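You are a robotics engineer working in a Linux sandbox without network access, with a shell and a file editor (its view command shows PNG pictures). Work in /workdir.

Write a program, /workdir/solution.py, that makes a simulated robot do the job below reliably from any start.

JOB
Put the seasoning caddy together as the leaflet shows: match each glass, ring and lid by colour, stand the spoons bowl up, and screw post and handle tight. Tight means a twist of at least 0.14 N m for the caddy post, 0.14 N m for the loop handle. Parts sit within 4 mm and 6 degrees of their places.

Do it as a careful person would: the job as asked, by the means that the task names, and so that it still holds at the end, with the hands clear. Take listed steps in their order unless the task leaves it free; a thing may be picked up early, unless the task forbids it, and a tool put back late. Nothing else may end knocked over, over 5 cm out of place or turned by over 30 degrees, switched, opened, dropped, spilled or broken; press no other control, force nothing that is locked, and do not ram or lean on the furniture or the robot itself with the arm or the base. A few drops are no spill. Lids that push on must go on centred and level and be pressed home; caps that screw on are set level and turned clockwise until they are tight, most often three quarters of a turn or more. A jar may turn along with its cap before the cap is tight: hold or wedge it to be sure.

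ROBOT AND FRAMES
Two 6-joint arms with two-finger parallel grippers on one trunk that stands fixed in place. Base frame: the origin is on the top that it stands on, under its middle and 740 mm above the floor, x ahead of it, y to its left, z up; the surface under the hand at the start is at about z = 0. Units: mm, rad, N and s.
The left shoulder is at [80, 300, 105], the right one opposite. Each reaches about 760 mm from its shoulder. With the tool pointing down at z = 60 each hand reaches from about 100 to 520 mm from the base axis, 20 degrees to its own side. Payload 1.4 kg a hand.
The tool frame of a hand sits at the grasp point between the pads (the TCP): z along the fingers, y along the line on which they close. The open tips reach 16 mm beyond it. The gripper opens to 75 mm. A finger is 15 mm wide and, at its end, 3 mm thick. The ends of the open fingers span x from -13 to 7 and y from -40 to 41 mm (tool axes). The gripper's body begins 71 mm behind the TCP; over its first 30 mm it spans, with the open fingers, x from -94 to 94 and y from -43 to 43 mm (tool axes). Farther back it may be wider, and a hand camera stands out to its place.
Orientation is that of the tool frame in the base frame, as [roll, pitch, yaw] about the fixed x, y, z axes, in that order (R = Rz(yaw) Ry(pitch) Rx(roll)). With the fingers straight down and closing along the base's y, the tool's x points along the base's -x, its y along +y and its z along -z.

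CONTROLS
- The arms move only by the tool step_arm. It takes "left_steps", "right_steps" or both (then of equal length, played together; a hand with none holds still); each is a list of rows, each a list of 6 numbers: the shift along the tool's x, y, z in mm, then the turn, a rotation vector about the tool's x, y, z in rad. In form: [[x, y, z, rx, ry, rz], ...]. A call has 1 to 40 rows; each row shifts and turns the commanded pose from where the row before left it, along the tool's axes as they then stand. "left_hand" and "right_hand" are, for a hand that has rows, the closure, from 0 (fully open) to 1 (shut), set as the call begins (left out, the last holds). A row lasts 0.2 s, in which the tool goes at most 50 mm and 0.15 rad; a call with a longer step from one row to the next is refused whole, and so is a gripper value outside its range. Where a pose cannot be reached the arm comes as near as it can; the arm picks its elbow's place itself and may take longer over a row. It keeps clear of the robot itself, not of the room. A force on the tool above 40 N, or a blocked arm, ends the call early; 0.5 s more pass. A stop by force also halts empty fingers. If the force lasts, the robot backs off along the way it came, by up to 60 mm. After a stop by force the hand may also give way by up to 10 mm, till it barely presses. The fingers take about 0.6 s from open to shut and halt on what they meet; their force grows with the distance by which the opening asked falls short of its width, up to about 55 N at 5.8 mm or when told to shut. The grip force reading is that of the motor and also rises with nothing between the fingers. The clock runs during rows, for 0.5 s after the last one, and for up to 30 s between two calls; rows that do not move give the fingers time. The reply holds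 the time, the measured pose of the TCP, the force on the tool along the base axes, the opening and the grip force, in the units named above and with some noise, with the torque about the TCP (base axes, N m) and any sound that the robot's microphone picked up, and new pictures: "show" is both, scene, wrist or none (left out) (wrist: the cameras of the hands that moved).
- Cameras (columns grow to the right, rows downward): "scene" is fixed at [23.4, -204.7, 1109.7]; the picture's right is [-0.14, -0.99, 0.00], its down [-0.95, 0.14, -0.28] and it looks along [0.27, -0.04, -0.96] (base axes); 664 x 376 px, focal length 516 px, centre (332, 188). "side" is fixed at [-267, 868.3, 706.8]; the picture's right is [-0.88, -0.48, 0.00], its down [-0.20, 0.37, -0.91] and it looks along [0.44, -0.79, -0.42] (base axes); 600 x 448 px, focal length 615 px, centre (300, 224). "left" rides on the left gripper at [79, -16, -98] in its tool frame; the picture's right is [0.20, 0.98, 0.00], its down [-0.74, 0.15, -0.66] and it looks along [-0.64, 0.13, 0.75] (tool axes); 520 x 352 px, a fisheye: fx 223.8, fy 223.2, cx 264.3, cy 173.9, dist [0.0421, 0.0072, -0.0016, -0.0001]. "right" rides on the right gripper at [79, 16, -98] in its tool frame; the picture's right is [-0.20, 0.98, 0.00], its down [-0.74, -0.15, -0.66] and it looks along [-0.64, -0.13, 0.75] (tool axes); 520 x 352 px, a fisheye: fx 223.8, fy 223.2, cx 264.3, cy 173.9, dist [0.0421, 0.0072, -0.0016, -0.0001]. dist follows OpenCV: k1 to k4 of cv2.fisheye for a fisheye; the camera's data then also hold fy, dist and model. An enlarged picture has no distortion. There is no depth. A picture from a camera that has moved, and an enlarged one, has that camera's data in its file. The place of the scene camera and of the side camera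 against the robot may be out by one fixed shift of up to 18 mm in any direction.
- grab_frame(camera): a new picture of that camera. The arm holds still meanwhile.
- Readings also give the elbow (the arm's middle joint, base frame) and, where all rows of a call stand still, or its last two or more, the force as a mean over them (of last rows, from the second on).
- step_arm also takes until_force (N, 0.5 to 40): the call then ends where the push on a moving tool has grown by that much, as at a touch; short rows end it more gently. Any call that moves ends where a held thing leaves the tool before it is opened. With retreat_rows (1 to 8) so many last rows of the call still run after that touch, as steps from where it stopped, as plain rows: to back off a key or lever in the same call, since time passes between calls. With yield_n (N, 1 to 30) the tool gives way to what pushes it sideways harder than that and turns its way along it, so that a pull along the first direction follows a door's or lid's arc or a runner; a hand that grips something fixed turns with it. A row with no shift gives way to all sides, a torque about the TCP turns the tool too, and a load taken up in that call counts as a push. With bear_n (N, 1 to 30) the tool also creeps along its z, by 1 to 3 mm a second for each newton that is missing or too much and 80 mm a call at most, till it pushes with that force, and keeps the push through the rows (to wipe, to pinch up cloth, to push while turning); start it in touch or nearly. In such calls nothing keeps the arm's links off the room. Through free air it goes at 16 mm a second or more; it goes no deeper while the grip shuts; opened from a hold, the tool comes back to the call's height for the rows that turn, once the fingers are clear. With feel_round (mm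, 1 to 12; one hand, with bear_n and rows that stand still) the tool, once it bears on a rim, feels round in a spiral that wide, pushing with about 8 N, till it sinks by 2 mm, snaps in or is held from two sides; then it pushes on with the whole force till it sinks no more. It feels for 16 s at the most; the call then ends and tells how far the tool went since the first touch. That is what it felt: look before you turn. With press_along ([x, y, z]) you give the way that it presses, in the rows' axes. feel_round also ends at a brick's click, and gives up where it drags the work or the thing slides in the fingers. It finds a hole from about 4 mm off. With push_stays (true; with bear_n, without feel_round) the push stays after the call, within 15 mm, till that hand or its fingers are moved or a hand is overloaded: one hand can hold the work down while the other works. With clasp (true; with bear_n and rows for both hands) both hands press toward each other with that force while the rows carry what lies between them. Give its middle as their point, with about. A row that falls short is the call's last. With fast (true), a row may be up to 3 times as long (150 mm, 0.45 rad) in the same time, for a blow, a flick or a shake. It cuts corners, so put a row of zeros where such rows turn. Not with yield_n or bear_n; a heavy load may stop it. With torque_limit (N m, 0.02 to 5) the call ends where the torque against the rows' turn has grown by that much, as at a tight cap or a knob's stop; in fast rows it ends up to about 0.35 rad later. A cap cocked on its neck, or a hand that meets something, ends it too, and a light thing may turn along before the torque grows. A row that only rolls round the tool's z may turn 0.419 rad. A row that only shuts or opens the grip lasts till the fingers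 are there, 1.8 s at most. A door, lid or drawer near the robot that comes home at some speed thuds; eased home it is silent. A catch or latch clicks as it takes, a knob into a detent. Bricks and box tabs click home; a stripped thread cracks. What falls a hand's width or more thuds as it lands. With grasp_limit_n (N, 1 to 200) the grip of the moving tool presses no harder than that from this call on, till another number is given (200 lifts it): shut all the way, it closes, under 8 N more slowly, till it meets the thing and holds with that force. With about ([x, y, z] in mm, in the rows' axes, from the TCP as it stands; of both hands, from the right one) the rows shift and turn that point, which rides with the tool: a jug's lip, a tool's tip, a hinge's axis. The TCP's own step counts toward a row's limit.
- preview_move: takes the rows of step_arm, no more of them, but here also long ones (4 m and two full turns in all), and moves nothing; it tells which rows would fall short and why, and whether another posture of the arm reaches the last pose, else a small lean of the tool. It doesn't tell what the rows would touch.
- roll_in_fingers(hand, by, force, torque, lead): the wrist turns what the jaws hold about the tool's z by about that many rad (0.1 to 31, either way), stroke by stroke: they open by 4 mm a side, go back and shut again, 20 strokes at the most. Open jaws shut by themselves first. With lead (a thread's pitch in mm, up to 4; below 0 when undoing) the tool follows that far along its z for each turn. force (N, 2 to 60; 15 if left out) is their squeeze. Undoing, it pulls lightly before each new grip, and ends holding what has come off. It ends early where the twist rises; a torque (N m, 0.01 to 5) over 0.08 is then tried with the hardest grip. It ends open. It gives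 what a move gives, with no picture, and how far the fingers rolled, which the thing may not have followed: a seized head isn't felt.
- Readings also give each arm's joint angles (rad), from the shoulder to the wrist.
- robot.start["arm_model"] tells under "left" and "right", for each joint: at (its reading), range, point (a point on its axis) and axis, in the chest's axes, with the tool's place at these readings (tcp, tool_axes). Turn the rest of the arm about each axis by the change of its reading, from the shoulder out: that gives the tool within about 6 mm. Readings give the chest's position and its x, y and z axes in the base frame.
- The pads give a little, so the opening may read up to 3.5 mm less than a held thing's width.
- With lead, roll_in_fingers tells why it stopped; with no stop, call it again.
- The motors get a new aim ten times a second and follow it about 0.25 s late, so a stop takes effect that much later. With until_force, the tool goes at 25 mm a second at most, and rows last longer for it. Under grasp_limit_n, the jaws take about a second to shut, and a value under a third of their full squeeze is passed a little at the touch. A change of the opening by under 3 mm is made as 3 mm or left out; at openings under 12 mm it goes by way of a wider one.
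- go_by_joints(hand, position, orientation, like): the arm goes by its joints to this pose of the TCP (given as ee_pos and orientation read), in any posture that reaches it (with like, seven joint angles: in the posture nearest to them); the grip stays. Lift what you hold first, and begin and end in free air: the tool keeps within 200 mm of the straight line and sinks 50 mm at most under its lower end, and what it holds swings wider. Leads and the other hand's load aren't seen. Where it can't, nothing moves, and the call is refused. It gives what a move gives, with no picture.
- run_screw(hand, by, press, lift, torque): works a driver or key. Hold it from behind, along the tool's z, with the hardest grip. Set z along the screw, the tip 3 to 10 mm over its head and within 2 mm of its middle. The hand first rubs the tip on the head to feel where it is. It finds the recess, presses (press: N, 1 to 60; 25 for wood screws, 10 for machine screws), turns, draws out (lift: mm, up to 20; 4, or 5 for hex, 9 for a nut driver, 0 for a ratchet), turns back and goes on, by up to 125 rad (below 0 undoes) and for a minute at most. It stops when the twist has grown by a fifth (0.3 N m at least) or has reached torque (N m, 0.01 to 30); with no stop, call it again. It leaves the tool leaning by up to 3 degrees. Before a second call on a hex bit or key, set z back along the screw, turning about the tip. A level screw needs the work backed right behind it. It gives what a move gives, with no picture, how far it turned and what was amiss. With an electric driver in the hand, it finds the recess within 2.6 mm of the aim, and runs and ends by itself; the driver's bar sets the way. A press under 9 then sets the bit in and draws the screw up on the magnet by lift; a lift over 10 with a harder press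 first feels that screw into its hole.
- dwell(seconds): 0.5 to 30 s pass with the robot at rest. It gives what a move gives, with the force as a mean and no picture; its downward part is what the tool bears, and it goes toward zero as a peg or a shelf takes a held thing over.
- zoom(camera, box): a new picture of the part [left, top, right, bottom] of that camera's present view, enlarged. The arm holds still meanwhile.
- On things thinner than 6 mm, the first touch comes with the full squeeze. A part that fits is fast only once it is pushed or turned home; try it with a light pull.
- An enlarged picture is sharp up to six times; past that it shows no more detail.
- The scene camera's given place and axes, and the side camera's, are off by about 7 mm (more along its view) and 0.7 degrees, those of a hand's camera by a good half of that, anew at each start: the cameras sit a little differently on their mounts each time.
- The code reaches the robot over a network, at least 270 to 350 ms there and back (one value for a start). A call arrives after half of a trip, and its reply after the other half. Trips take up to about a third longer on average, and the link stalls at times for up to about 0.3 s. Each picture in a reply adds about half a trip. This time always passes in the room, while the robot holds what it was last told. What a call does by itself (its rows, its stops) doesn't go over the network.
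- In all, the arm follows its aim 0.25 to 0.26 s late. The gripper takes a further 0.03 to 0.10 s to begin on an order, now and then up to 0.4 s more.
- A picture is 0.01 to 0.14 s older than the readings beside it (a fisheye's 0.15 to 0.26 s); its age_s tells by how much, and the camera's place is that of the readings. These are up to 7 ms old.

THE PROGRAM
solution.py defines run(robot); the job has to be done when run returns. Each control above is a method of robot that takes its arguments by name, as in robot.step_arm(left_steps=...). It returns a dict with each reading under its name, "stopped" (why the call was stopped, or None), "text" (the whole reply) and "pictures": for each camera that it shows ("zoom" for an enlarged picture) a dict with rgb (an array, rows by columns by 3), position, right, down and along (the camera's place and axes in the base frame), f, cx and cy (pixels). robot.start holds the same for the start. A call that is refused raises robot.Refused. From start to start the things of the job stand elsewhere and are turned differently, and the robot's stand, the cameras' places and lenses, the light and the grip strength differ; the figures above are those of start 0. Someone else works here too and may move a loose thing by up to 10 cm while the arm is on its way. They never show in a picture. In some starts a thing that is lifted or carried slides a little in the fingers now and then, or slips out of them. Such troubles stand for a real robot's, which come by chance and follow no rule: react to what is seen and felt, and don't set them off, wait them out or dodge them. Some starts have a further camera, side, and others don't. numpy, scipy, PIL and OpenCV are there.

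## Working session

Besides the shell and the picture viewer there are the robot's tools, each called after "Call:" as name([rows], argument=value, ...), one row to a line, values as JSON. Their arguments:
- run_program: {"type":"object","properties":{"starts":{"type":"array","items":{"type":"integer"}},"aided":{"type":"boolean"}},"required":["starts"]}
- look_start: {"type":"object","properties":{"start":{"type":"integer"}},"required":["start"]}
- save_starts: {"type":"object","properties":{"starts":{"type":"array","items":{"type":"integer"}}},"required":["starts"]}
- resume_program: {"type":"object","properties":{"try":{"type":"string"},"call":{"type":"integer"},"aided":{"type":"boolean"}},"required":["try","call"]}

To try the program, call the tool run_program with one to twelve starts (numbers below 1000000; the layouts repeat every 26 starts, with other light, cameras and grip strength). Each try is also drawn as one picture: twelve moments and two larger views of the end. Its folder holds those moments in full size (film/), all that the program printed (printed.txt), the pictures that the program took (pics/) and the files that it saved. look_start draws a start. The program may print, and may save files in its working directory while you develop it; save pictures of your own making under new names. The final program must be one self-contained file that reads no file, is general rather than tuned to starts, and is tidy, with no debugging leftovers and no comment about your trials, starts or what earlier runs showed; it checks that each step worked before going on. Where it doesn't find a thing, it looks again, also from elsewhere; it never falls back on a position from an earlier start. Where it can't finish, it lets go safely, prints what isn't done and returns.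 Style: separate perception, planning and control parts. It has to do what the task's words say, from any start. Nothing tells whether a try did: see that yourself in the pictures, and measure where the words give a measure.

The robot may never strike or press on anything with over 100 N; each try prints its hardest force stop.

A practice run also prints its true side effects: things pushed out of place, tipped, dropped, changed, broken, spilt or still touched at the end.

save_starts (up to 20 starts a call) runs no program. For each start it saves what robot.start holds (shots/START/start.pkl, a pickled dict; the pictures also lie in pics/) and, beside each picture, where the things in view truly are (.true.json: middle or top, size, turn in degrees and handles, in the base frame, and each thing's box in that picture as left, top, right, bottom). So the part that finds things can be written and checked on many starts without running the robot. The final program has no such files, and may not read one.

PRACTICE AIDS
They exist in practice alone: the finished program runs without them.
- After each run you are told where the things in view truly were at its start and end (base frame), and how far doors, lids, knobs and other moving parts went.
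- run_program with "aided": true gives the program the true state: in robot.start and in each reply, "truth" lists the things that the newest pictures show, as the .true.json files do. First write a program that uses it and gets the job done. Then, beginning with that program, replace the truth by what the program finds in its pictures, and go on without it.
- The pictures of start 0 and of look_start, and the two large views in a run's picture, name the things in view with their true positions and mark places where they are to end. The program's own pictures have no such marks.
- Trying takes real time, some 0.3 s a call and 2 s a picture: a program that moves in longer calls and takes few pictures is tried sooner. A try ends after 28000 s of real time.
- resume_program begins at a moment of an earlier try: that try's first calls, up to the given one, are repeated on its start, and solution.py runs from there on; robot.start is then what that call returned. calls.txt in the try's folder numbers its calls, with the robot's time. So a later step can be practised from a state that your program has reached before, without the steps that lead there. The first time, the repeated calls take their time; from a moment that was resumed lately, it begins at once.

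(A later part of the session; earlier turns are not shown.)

```bash
cd /workdir && cat build.py dev.py devhooks.py exp/full.py lg.sh sub.py mont.py; cat tmp/t3.py
```

```text
"""python3 build.py final | dev [exp file] [checkpoint file]"""
import sys,glob,base64,zlib
s=''.join(open(f).read() for f in sorted(glob.glob('/workdir/src/*.py')))
if sys.argv[1]=='dev':
    s+=open('/workdir/devhooks.py').read()
    ck=[a for a in sys.argv[2:] if a.endswith('.pkl')]
    s+='RESUME=%r\n'%(base64.b64encode(zlib.compress(open(ck[0],'rb').read())).decode() if ck else None)
    s+=open(([a for a in sys.argv[2:] if a.endswith('.py')]+['/workdir/exp/full.py'])[0]).read()
open('/workdir/solution.py','w').write(s);compile(s,'solution.py','exec');print(len(s.splitlines()),'lines')
import pickle,glob,time,sys,json
from mont import mont
def loadsrc(g,upto='99'):
    for f in sorted(glob.glob('/workdir/src/*.py')):
        if f.split('/')[-1][:2]<=upto: exec(compile(open(f).read(),f,'exec'),g)
def load(run,name='log.pkl'): return pickle.load(open(f'/workdir/runs/{run}/{name}','rb'))
loadsrc(globals())
np.set_printoptions(precision=2, suppress=True, linewidth=170)
def truth(r,name): return [t for t in r['truth'] if name in t['name']]
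def overlay(view,items,scene=(),scale=1,flip=False):
    im=cv2.resize(view.rgb,None,fx=scale,fy=scale,interpolation=cv2.INTER_CUBIC)
    for shape,pose in items:
        e=visible_edges(view.lens,shape,pose,[s for s in scene if s[0] is not shape])
        if not len(e.points): continue
        o,w=match_edges(view,e,1.3)
        for p,ww,oo in zip(e.pixels,w,o): cv2.circle(im,tuple((p*scale*16-8).astype(int)),12,(255,0,255) if ww>.06 and abs(oo)<1.2 else (0,0,0),-1,cv2.LINE_AA,4)
    return im[::-1,::-1].copy() if flip else im
def mkview(p): return View(p['rgb'],Lens.of(p),table_tone(p['rgb']))
from scipy.spatial import cKDTree
def bundle(items,make,g,free,rounds=5,tol=2.5):
    """items: dicts view,pose,prior(cov),exp(pose),scene,arg"""
    for rd in range(rounds):
        acc={};ng=len(free);H=np.eye(ng)*.05;B=np.zeros(ng);back=[];res=[];t=max(1.3,tol*.75**rd)
        for it in items:
            v=it['view'];sh=make(g,it.get('arg'));e=visible_edges(v.lens,sh,it['pose'],it['scene'],3)
            s,w=match_edges(v,e,t);J=np.c_[edge_motion(v.lens,e,it['pose']),np.ones(len(s))];G=[]
            def disp(sh2):
                e2=visible_edges(v.lens,sh2,it['pose'],it['scene'],1.)
                d,j=cKDTree(np.c_[e2.pixels,e2.normals*6]).query(np.c_[e.pixels,e.normals*6])
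                return np.where(d<2.5,((e2.pixels[j]-e.pixels)*(e.normals+e2.normals[j])/2).sum(1),np.nan)
            d0=disp(sh)
            for k in free: G.append((disp(make({**g,k:g[k]+.15},it.get('arg')))-d0)/.15)
            G=np.array(G).T;ok=np.isfinite(G).all(1);G=np.nan_to_num(G)
            w=w*ok/(1+(s/(.7*t))**2)/.5**2/4
            P=np.zeros((7,7));P[:6,:6]=np.linalg.inv(it['prior']);P[6,6]=1/.2**2
            a=acc.setdefault(it.get('group',id(it)),[P,0,-P@np.r_[step_between(it['exp'],it['pose']),0]])
            a[0]=a[0]+J.T@(J*w[:,None]);a[1]=a[1]+J.T@(G*w[:,None]);a[2]=a[2]+J.T@(w*s);H+=G.T@(G*w[:,None]);B+=G.T@(w*s);res.append(s[w>.03])
        for a in acc.values(): a[0]=np.linalg.inv(a[0]);H-=a[1].T@a[0]@a[1];B-=a[1].T@a[0]@a[2]
        back=[acc[it.get('group',id(it))] for it in items]
        d=np.linalg.solve(H,B);g={**g,**{k:g[k]+x for k,x in zip(free,d)}}
        for it,(Hj,JG,Js) in zip(items,back): it['pose']=it['pose']@twist((Hj@(Js-JG@d))[:6])
        print('med res %.2f'%np.median(np.abs(np.concatenate(res))),' '.join(f'{k}={g[k]:.2f}({x:.2f})' for k,x in zip(free,np.sqrt(np.diag(np.linalg.inv(H))))))
    return g


# ---------------- dev hooks (not part of the final program) ----------------
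import pickle, time, os, sys, traceback
np.set_printoptions(precision=2, suppress=True, linewidth=200)
class DevRobot:
    def __init__(s, robot): s.r=robot; s.start=robot.start; s.Refused=robot.Refused; s.n=0; s.truth={}; s.last=robot.start; s.clock=0
    def __getattr__(s, name):
        f=getattr(s.r,name)
        def call(**kw):
            t0=time.time();cpu=t0-DEV.get('t1',t0);s.n+=1; r=f(**kw); s.last=r; c0=s.clock; s.clock=r.get('clock',s.clock);DEV['t1']=time.time()
            for h in HANDS:
                if h+'_steps' in kw or kw.get('hand')==h:
                    a=DEV['job'].arms[h];rd=read_pose(r,h)
                    info=f"{h} rows {len(kw.get(h+'_steps',[]))} { {k:v for k,v in kw.items() if 'steps' not in k} } pos {rd[:3,3]} lag {rd[:3,3]-a.command[:3,3]} F {r[h+'_contact_force']} M {r[h+'_wrist_torque']} open {r[h+'_opening']}";break
            else: info=kw.get('camera','')
            with open('trace.txt','a') as g: g.write(f"{s.n} {name} clock {s.clock} dt {s.clock-c0:.1f} real {DEV['t1']-t0:.1f} cpu {cpu:.1f} {info}\n")
            for line in r.get('text','').split('\n'):
                if not line.startswith(('left_','right_','clock','chest','truth')) and 'joints allow' not in line and name not in ('zoom','grab_frame'): print(f'   [{s.n}] TEXT',line[:300])
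            for k in r:
                if 'sound' in k or 'heard' in k or 'micro' in k: print(f'   [{s.n}] SOUND',k,r[k])
            s.note(r)
            return r
        return call
    def note(s,r):
        if 'truth' in r and r.get('pictures'): s.truth=r['truth']
DEV={}
def dev_overlay(view,items,others):
    im=view.rgb.copy()
    for shape,pose in items:
        e=visible_edges(view.lens,shape,pose,[o for o in others if o[0] is not shape],5)
        if not len(e.points): continue
        o,w=match_edges(view,e,1.3)
        for p,ww,oo in zip(e.pixels,w,o): cv2.circle(im,tuple(int(v) for v in p*16-8),11,(255,0,255) if ww>.06 and abs(oo)<1.3 else (0,0,0),-1,cv2.LINE_AA,4)
    return im
def dev_truth(thing):
    alias={'red glass':'chilli','white glass':'sugar','yellow glass':'fish','green glass':'vinegar'}
    n=alias.get(thing.name,thing.name.split()[0] if 'spoon ' in thing.name and 'rack' not in thing.name else thing.name)
    ts=[t for t in DEV['robot'].truth if n in t['name']]
    if not ts: return ''
    half={'foot':40,'ring frame':26,'post':32,'loop handle':39}.get(thing.name,38 if 'glass' in thing.name else 14.5 if 'lid' in thing.name else 57.5)
    c=apply(thing.pose,[0,0,half]);t=min(ts,key=lambda t:norm(c-t['centre']))
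    return f"T{np.array(t['centre']).astype(int)} y{t['yaw']:.0f} t{t['tilt']:.0f} err{(c-t['centre']).round(1)}"
_fit_shape=fit_shape
def fit_shape(view,shape,expected,cov,scene):
    f=_fit_shape(view,shape,expected,cov,scene);DEV.setdefault('fits',[]).append((f,expected,cov,scene,shape));return f
_ca=colour_agreement
def colour_agreement(*a):
    v=_ca(*a);DEV.setdefault('cas',[]).append(v);return v
_print=print
def print(*a):
    with open('log.txt','a') as f: _print(*a,file=f)
def dev_wrap(name):
    orig=getattr(World,name)
    def wrapped(self,cam,view,thing,*a):
        DEV['fits']=[];DEV['cas']=[];before=thing.pose;t0=time.time();ok=orig(self,cam,view,thing,*a);n=DEV['robot'].n
        if DEV['fits']:
            f,exp,cov,scene,shape=max(DEV['fits'],key=lambda x:x[0].quality);d=step_between(exp,f.pose)
            print(f"   [{n}] {name} {cam} {thing.name}: {'ok' if ok else 'NO'} q",' '.join('%.2f'%x[0].quality for x in DEV['fits']),*(['c',np.array(DEV['cas'])] if DEV['cas'] else []),'d',(thing.pose[:3,:3]@d[:3]).round(1),(d[3:]/DEG).round(1),'m%.0f'%(d@np.linalg.solve(cov,d)),'slant %.1f'%(slant_of(thing.pose)/DEG),dev_truth(thing))
            if DEV.get('view') is not view: DEV['view']=view;DEV['im']=view.rgb.copy()
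            v=View.__new__(View);v.__dict__=dict(view.__dict__,rgb=DEV['im']);DEV['im']=dev_overlay(v,[(shape,f.pose)],scene)
            cv2.imwrite(f'v{n:04d}.jpg',DEV['im'][::-1,::-1,::-1] if cam in HANDS else DEV['im'][...,::-1],[1,88])
            DEV.setdefault('cases',[]).append(dict(n=n,name=thing.name,cam=cam,ok=ok,lens=vars(view.lens),table=view.table,exp=exp,cov=cov,pose=f.pose,q=f.quality,opening=self.openings.get(cam),mount=self.cameras[cam].local,
                camera=self.cameras[cam].pose,reading=self.tools[cam].reading if cam in HANDS else None,poses={t.name:t.pose for t in self.things if t.found},truth=DEV['robot'].truth))
        else: print(f"   [{n}] {name} {cam} {thing.name}: no candidates")
        return ok
    setattr(World,name,wrapped)
dev_wrap('measure');dev_wrap('search')
class DevPickler(pickle.Pickler):
    def persistent_id(s,o):
        if isinstance(o,DevRobot): return ('robot',)
        if isinstance(o,type) and o.__name__ in globals() and globals()[o.__name__] is o: return ('class',o.__name__)
        if isinstance(o,Shape): return ('shape',[t.name for t in DEV['job'].world.things if t.shape is o][0])
        if isinstance(o,dict) and 'pictures' in o: return ('reply',{k:v for k,v in o.items() if k!='pictures'})
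class DevUnpickler(pickle.Unpickler):
    def persistent_load(s,p):
        if p[0]=='robot': return DEV['robot']
        if p[0]=='class': return globals()[p[1]]
        if p[0]=='reply': return p[1]
        if 'fresh' not in DEV: DEV['fresh']=World(type('R',(),{'start':DEV['start0']})())
        return [t.shape for t in DEV['fresh'].things if t.name==p[1]][0]
def checkpoint(label):
    r=DEV['robot'];print(f'== checkpoint {label} at call {r.n}, clock {r.clock}, real {time.time()-DEV["t0"]:.0f}')
    with open(f'ck_{r.n:04d}.pkl','wb') as f:
        pickle.dump((r.n,DEV['start0']),f);DevPickler(f).dump(DEV['job'])
def dev_begin(robot):
    DEV.clear();DEV['robot']=r=DevRobot(robot);DEV['t0']=time.time();DEV['start0']=robot.start
    if RESUME:
        import io,base64,zlib
        f=io.BytesIO(zlib.decompress(base64.b64decode(RESUME)));r.n,DEV['start0']=pickle.load(f);DEV['job']=DevUnpickler(f).load()
    else: DEV['job']=Job(r)
    return DEV['job']
def dev_end():
    pickle.dump(DEV.get('cases',[]),open('cases.pkl','wb'));print('real time %.0f'%(time.time()-DEV['t0']))
FIRST,LAST=0,99
def run(robot):
    job=dev_begin(robot)
    try:
        if not RESUME: job.clear_view();job.world.survey()
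        for k,step in enumerate(job.steps()):
            if FIRST<=k<=LAST:
                checkpoint(f'{k} {step.part.name}');job.perform(step)
        checkpoint('end')
    except Exception: print(traceback.format_exc())
    finally: dev_end()
#!/bin/bash
# lg.sh [run dir pattern]: compact log
d=$(ls -d runs/*${1}* | tail -1); echo $d
grep -v "search scene .*: ok" $d/log.txt | sed -E 's/ +/ /g; s/\[ /[/g; s/ \]/]/g; s/measure //; s/ok q/q/'
def sub(f,a,b):
    s=open(f).read();assert s.count(a)==1,(f,a,s.count(a));open(f,'w').write(s.replace(a,b))
import sys
from PIL import Image
def mont(files, out, cols=2, scale=1.0):
    ims=[Image.open(f).convert('RGB') if isinstance(f,str) else Image.fromarray(f) for f in files]
    ims=[i.resize((int(i.width*scale),int(i.height*scale)),Image.LANCZOS) if scale!=1 else i for i in ims]
    w=max(i.width for i in ims);h=max(i.height for i in ims)
    rows=(len(ims)+cols-1)//cols
    M=Image.new('RGB',(w*cols,h*rows))
    for k,i in enumerate(ims): M.paste(i,((k%cols)*w,(k//cols)*h))
    M.save(out)
if __name__=='__main__':
    mont(sys.argv[4:],sys.argv[1],int(sys.argv[2]),float(sys.argv[3]))
exec(open('dev.py').read())
exec(open('devhooks.py').read());RESUME=None
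import os
run=sys.argv[1];print=_print
m=load(run,'mosaic.pkl');cs=load(run,'cases.pkl')
os.chdir('tmp')
class R: start=m['start'];Refused=Exception
job=dev_begin(R());DEV['robot'].truth=cs[0]['truth']
w=job.world;w.scene_view=lambda a:View(m['rgb'],Lens(**m['lens']),m['table'])
w.survey();print(step_between(picture_pose(m['start']['pictures']['scene']),w.cameras['scene'].pose));dev_end()
```

View /workdir/start0/pics/000_scene.png

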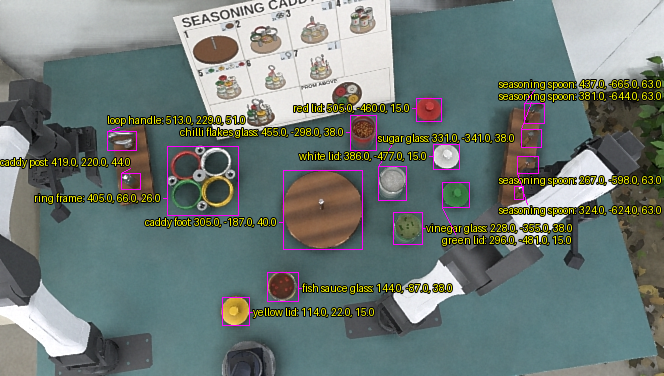

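```bash
cd /workdir && ls runs runs/017_start2 | head -100; ./lg.sh 017_start2 | cut -c1-220 | head -120
```

```text
runs:
002_start0
003_start0
004_start0
004_start7
005_start12
005_start2
006_start0
007_start0
008_start1
009_start1
010_start0
010_start1
010_start2
010_start3
010_start5
010_start8
011_start3
012_start3
013_start3
014_start3
014_start4
015_start3
016_start3
017_start0
017_start1
017_start2
017_start3
018_start2

runs/017_start2:
calls.txt
cases.pkl
ck_0009.pkl
ck_0029.pkl
ck_0055.pkl
ck_0118.pkl
ck_0145.pkl
ck_0165.pkl
ck_0191.pkl
ck_0212.pkl
film
film.png
log.txt
pics
printed.txt
solution.py
trace.txt
v0009.jpg
v0011.jpg
v0014.jpg
v0019.jpg
v0021.jpg
v0024.jpg
v0026.jpg
v0029.jpg
v0031.jpg
v0034.jpg
v0039.jpg
v0041.jpg
v0044.jpg
v0047.jpg
v0050.jpg
v0052.jpg
v0055.jpg
v0057.jpg
v0059.jpg
v0066.jpg
v0071.jpg
v0076.jpg
v0081.jpg
v0086.jpg
v0091.jpg
v0096.jpg
v0101.jpg
v0106.jpg
v0111.jpg
v0116.jpg
v0122.jpg
v0125.jpg
v0129.jpg
v0131.jpg
v0134.jpg
v0137.jpg
v0141.jpg
v0145.jpg
v0147.jpg
v0150.jpg
v0155.jpg
v0157.jpg
v0160.jpg
v0162.jpg
v0165.jpg
v0168.jpg
v0171.jpg
v0176.jpg
v0178.jpg
v0181.jpg
v0184.jpg
v0186.jpg
runs/017_start2
== checkpoint 0 ring frame at call 9, clock 14.4, real 33
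plan ring frame [('left', 43.5, 27, 20, -33, -33, np.float64(7.1)), ('right', 43.5, 27, 45, 60, 60, np.float64(9.8))]
 [11] left ring frame: q 0.93 d [-4.1 -1.4 -5.6] [0.2 2.2 -2.9] m2 slant 0.0 T[364 227 26] y-91 t0 err[6.5 3.1 -0.]
 [14] left ring frame: q 0.94 d [1.5 1.6 1.2] [-0.1 0. 0.2] m4 slant 0.1 T[364 227 26] y-91 t0 err[10.2 -2.5 -0.]
grip error [-0.1 2.24 0.04 -0.01 -0.01 -0.01]
width 25.9 39.8
 [19] left ring frame: q 0.94 d [0.4 -0.3 -0.1] [-0. 0.1 0.2] m0 slant 1.7 T[361 229 61] y-90 t2 err[9.9 -1.8 0.]
 [21] left foot: q 0.92 d [-1.7 -1.2 2.] [-0.2 -0.2 -0.2] m1 slant 0.0 T[345 16 40] y-105 t0 err[9.6 -0.5 -0.]
 [21] left ring frame: q 0.95 d [0. -0. -0.1] [-0. 0. 0.] m0 slant 0.9 T[348 22 126] y-90 t1 err[10.1 -1.1 -0.5]
offset [3.21 5.67 83.54] slant 0.9 force [1.2 0.1 -0.8]
 [24] left foot: q 0.98 d [0.6 -0. -0.] [0. -0. -0.] m0 slant 0.0 T[345 16 40] y-105 t0 err[9.9 -0.5 -0.]
 [24] left ring frame: q 0.95 d [0.6 -0.3 0.2] [-0.4 -0.8 0.6] m2 slant 0.5 T[344 16 106] y-90 t1 err[10.5 -0.4 -0.7]
offset [-0.12 0.05 63.29] slant 0.5 force [0.3 0.4 -2.2]
 [25] TEXT stopped in row 17 (left hand): the force on the tool changed by as much as was asked; the commanded pose now lies on the row's line, as far along as the tool got
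pressed to -0.9 force [-0.5 0.9 -0.8]
 [26] left foot: q 0.91 d [-0.1 -0.1 -0.4] [0. 0.2 0.] m1 slant 0.0 T[345 16 40] y-105 t0 err[9.7 -0.7 -0.]
 [26] left ring frame: q 0.94 d [-0.6 0.2 -0.] [0.3 0.8 0.5] m2 slant 0.3 T[346 16 42] y-90 t0 err[9.2 -0.9 -0.8]
offset [0.68 -0.23 -0.81] slant 0.3 force [-0.5 0.9 -0.8]
 [29] left foot: q 0.95 d [0.6 0.3 0.3] [-0.1 -0.1 0.] m1 slant 0.0 T[345 16 40] y-105 t0 err[9.6 -0.8 -0.]
 [29] left ring frame: q 0.94 d [-1.9 1.5 -0.5] [0.4 0.5 0.2] m4 slant 0.1 T[346 16 42] y-90 t0 err[9.3 -0.9 -0.8]
offset [0.75 -0.19 -0.83] slant 0.1 force [0.7 0.6 -0.5]
== checkpoint 1 post at call 29, clock 64.2, real 104
plan post [('left', 32, 22, 20, 36, -44, np.float64(3.3))]
 [31] left stand: q 0.96 d [-2.2 0.4 0.3] [0.1 -0.6 0.8] m3 slant 0.0 
 [31] left post: q 0.77 d [-1.4 -1.4 -0.1] [-0.2 0. 0.] m1 slant 0.2 T[271 461 44] y-50 t0 err[8.9 -2.7 -0.1]
 [34] left stand: q 0.98 d [0.3 0.7 -0.7] [0. -0.3 0.] m2 slant 0.1 
 [34] left post: q 0.89 d [-0.1 0.3 0.1] [-0. -0.2 -0.1] m1 slant 0.2 T[271 461 44] y-50 t0 err[8.7 -2.4 -0.1]
grip error [-1.25 -0.56 0.26 0. -0.01 -0.01]
width 20.9 40.2
 [39] left post: q 0.88 d [0.2 0.2 0.4] [0.1 -0.2 0.1] m0 slant 1.0 T[268 459 84] y-50 t1 err[9. -2.9 0.2]
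 [41] left ring frame: q 0.94 d [-2.7 0.9 -1.8] [0.5 0.1 -0.3] m3 slant 0.1 T[346 16 42] y-90 t0 err[8.4 -1.3 -0.7]
 [41] left foot: q 0.96 d [0.4 0.1 0.1] [0.2 -0.1 -0.] m1 slant 0.0 T[345 16 40] y-105 t0 err[8.5 -1.4 0.]
 [41] left post: q 0.83 d [-0.2 0.1 0.3] [-0.1 0.1 -0.] m0 slant 0.7 T[345 20 140] y-130 t1 err[8.8 -2.1 0.7]
offset [0.57 3.2 40.7] slant 0.7 force [-0.2 0.1 0.6]
 [44] left ring frame: q 0.94 d [1.1 -0.6 1.6] [-0.2 -0.1 0.1] m5 slant 0.1 T[346 16 42] y-90 t0 err[8.1 -1.5 -0.6]
 [44] left foot: q 1.00 d [0.2 0. 0.4] [-0.1 0.1 0.] m1 slant 0.0 T[345 16 40] y-105 t0 err[8.5 -1.5 -0.]
 [44] left post: q 0.95 d [-0. -0.2 0.2] [-0.4 0.2 -0.1] m1 slant 0.2 T[343 16 115] y-130 t0 err[8.9 -1.1 -0.7]
offset [-1.67 0.56 14.35] slant 0.2 force [-0.9 -0.4 -0.8]
 [47] left ring frame: q 0.93 d [-0.2 0.2 0.2] [-0.1 0.1 0.] m0 slant 0.1 T[346 16 42] y-90 t0 err[7.9 -1.7 -0.6]
 [47] left foot: q 1.00 d [-0.1 0.1 0.3] [-0.1 0.1 0.] m1 slant 0.0 T[345 16 40] y-105 t0 err[8.5 -1.6 0.]
 [47] left post: q 0.87 d [0.1 -0.3 0.] [-0.3 0.2 -0.1] m1 slant 0.5 T[345 19 121] y-130 t1 err[8.2 -1.6 -1.]
offset [-0.12 2.82 19.98] slant 0.5 force [-0.2 -0.2 -1.3]
 [50] left ring frame: q 0.93 d [0.4 0.2 0.2] [-0. 0. 0.1] m0 slant 0.1 T[346 16 42] y-90 t0 err[8. -1.7 -0.7]
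 [50] left foot: q 0.98 d [0.2 0.1 0.1] [-0. 0.1 0.] m0 slant 0.0 T[345 16 40] y-105 t0 err[8.5 -1.7 0.]
 [50] left post: q 0.84 d [0.1 -0.2 0.1] [-0.4 0.1 -0.] m0 slant 0.4 T[345 16 119] y-130 t1 err[8.1 -1.9 -1.2]
offset [-0.2 -0.32 17.84] slant 0.4 force [0.6 0.5 -1.2]
 [51] TEXT stopped in row 6 (left hand): the force on the tool changed by as much as was asked; the commanded pose now lies on the row's line, as far along as the tool got
pressed to 4.3 force [0.9 -0.3 -0.1]
 [52] left ring frame: q 0.94 d [-0.4 0.1 -0.2] [0. 0.1 0.1] m0 slant 0.1 T[346 16 42] y-90 t0 err[7.8 -1.9 -0.7]
 [52] left foot: q 0.99 d [-0. -0. 0.] [-0. 0.1 0.] m0 slant 0.0 T[345 16 40] y-105 t0 err[8.5 -1.7 0.]
 [52] left post: q 0.88 d [-0.5 0.2 0.1] [0.5 0.3 -0.1] m2 slant 0.5 T[345 16 105] y-130 t0 err[9. -1.9 -0.8]
offset [0.69 -0.25 4.25] slant 0.5 force [0.9 -0.3 -0.1]
 [55] left ring frame: q 0.93 d [-0.3 -0.5 0.3] [0. 0.1 -0.1] m0 slant 0.1 T[346 16 42] y-90 t0 err[7.9 -1.9 -0.7]
 [55] left foot: q 0.97 d [-0.2 -0.1 0.2] [0. 0.1 0.] m0 slant 0.0 T[345 16 40] y-105 t0 err[8.7 -1.7 0.]
 [55] left post: q 0.86 d [-0.4 0.7 0.1] [0.1 0.2 0.] m0 slant 0.3 T[345 16 105] y-130 t0 err[9. -2.1 -0.6]
offset [0.38 -0.46 4.42] slant 0.3 force [-0.9 1.4 -0.1]
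== checkpoint screw at call 55, clock 121.1, real 197
swing left [10. 35.84 -124.22 -44.22 25.]
 [57] left foot: q 0.98 d [0.2 0.1 0.5] [-0.1 0. 0.] m0 slant 0.0 T[345 16 40] y-105 t0 err[8.7 -1.8 0.]
 [57] left post: q 0.93 d [-0.1 0.4 0.4] [0. 0. 0.] m0 slant 0.3 T[345 16 105] y-130 t0 err[9.1 -2. -0.5]
 [59] left foot: q 0.99 d [0.3 -0.4 0.2] [-0. -0. -0.] m0 slant 0.0 T[345 16 40] y-105 t0 err[8.8 -1.7 0.]
 [59] left post: q 0.87 d [-0. 0.1 -0.1] [-0.1 0. 0.] m0 slant 0.3 T[345 16 105] y-130 t0 err[9.1 -1.9 -0.6]
grip error [-0.38 0.2 0.5 -0. -0.01 -0.]
regrip error [-1.01 -1.37 -0.15 0.01 -0. 0.]
width 20.5 57.7
stroke turned 159 False torque 0.04 force [-0.9 2.2 1.8]
 [66] left ring frame: q 0.92 d [-0.6 1.9 -0.7] [0.5 -0. -0.2] m2 slant 0.1 T[346 16 42] y-90 t0 err[8.3 -1.7 -0.7]
 [66] left foot: q 1.00 d [0.4 0.1 -0.] [-0. -0.1 0.] m0 slant 0.0 T[346 16 40] y-105 t0 err[7.9 -1.5 0.]
 [66] left post: q 0.95 d [-0.2 -0.1 -0.2] [-0.2 0.2 -0.] m0 slant 0.2 T[346 16 104] y71 t0 err[8.2 -1.7 -0.1]
offset [0.26 -0.3 3.93] slant 0.2 force [-1.6 0.3 0.4]
regrip error [1.33 -1.63 3.18 -0. 0. 0.]
width 20.9 57.7
stroke turned 159 False torque 0.04 force [0. 0.2 0.2]
 [71] left ring frame: q 0.92 d [-0.2 1.2 0.3] [-0. -0. -0.7] m1 slant 0.1 T[345 17 42] y-90 t0 err[9.1 -1.7 -0.5]
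 [71] left foot: q 0.99 d [0.2 0.4 0.4] [-0.1 -0. 0.] m1 slant 0.0 T[345 17 40] y-106 t0 err[8.9 -1.5 0.]
 [71] left post: q 0.94 d [-0.3 0.2 0.] [0.2 -0.2 -0.] m0 slant 0.1 T[345 17 104] y-87 t0 err[9. -1.6 -0.6]
offset [0.1 -0.23 3.35] slant 0.1 force [0.1 0. 0.1]
regrip error [-0.17 1.44 -0.64 -0. -0. 0.]
width 20.9 58.0
stroke turned 159 False torque 0.0 force [1.1 -1.1 1.3]
 [76] left ring frame: q 0.92 d [0.4 0.3 -0.2] [0. -0.1 -0.5] m0 slant 0.1 T[346 17 42] y-90 t0 err[8.6 -1.2 -0.6]
 [76] left foot: q 0.99 d [0.2 0.1 0.1] [-0. -0. 0.] m0 slant 0.0 T[345 17 40] y-106 t0 err[9.3 -1.1 0.]
 [76] left post: q 0.95 d [-0.1 0. -0.1] [-0. 0.1 -0.] m0 slant 0.1 T[345 17 103] y113 t0 err[9.4 -1.3 -0.3]
offset [0.08 -0.2 2.74] slant 0.1 force [-0.6 -0.5 1.1]
regrip error [-0.51 -0.88 0.2 0. 0. -0.]
width 20.5 58.5
stroke turned 159 False torque 0.0 force [1.6 -1.7 2.1]
 [81] left ring frame: q 0.93 d [-0.5 -0.2 -0.3] [0. 0. -0.4] m0 slant 0.1 T[346 17 42] y-90 t0 err[8.2 -1.3 -0.5]
 [81] left foot: q 1.00 d [0.1 0.1 0.] [-0. -0. 0.] m0 slant 0.0 T[345 17 40] y-106 t0 err[9. -1.1 0.]
 [81] left post: q 0.93 d [0.1 -0.1 -0.1] [-0. 0. -0.] m0 slant 0.1 T[345 17 103] y-47 t0 err[9.2 -1.4 -0.8]
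offset [0.13 -0.23 2.19] slant 0.1 force [-0.9 1.1 -0.3]
regrip error [-1.12 -0.99 0.73 -0. -0. 0.]
width 20.9 57.9
stroke turned 159 False torque 0.03 force [2.1 -1.3 2.8]
 [86] left ring frame: q 0.92 d [-0.2 -0.1 -0.1] [-0. -0. -0.3] m0 slant 0.1 T[345 17 42] y-90 t0 err[9.2 -1.4 -0.5]
 [86] left foot: q 0.99 d [0.1 0.2 0.1] [-0.1 -0.1 0.] m0 slant 0.0 T[345 17 40] y-106 t0 err[8.9 -1.2 0.]
 [86] left post: q 0.91 d [-0.1 -0. -0.] [-0.1 0. -0.] m0 slant 0.1 T[345 17 102] y156 t0 err[9. -1.3 -0.3]
offset [0.07 -0.22 1.65] slant 0.1 force [0.3 0.1 1.5]
regrip error [-0.31 -0.69 1.27 -0. -0. 0.]
width 20.9 58.3
stroke turned 159 False torque 0.03 force [1.7 -0.1 0.7]
 [91] left ring frame: q 0.92 d [-0.3 -0.1 0.1] [0. -0. -0.3] m0 slant 0.1 T[345 17 42] y-90 t0 err[8.9 -1.3 -0.5]
 [91] left foot: q 1.00 d [0.1 0.3 0.2] [-0.1 -0. 0.] m0 slant 0.0 T[345 17 40] y-106 t0 err[8.7 -1.1 0.]
 [91] left post: q 0.93 d [-0.2 0.1 -0.] [-0.2 -0.1 -0.] m0 slant 0.1 T[345 17 102] y-3 t0 err[8.8 -1.2 -0.9]
offset [-0.03 -0.15 1.08] slant 0.1 force [0.8 0.3 -0.2]
regrip error [0.7 1.88 -0.74 0. 0. -0.]
width 20.9 57.8
stroke turned 159 False torque 0.06 force [0.6 -0.9 2.8]
 [96] left ring frame: q 0.93 d [-0. -0. -0.1] [-0. -0. -0.2] m0 slant 0.1 T[345 17 42] y-90 t0 err[8.9 -1.1 -0.5]
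 [96] left foot: q 0.98 d [0.1 0.1 0.1] [-0. -0. 0.] m0 slant 0.0 T[345 17 40] y-106 t0 err[8.7 -0.9 0.]
 [96] left post: q 0.93 d [0.2 -0.3 -0.1] [-0.2 -0.1 0.] m0 slant 0.1 T[345 17 101] y-164 t0 err[8.9 -1.3 -0.4]
offset [0.07 -0.25 0.56] slant 0.1 force [-0.3 -0.4 -0.3]
regrip error [0.14 0.11 0.48 0. -0. 0.]
width 20.9 57.5
stroke turned 159 False torque 0.03 force [-1.1 0.4 -0.9]
 [101] left ring frame: q 0.93 d [-0.1 0.1 -0.3] [0. 0. -0.1] m0 slant 0.1 T[345 17 42] y-90 t0 err[9. -1. -0.5]
 [101] left foot: q 0.99 d [0.1 0.1 0.] [-0.1 0. 0.] m0 slant 0.0 T[345 17 40] y-106 t0 err[8.8 -0.8 0.]
 [101] left post: q 0.96 d [0. -0.1 -0.2] [0. -0. -0.] m0 slant 0.1 T[345 17 101] y38 t0 err[9. -1.1 -1.]
offset [0.1 -0.26 -0.] slant 0.1 force [-1.1 0.7 -0.8]
```

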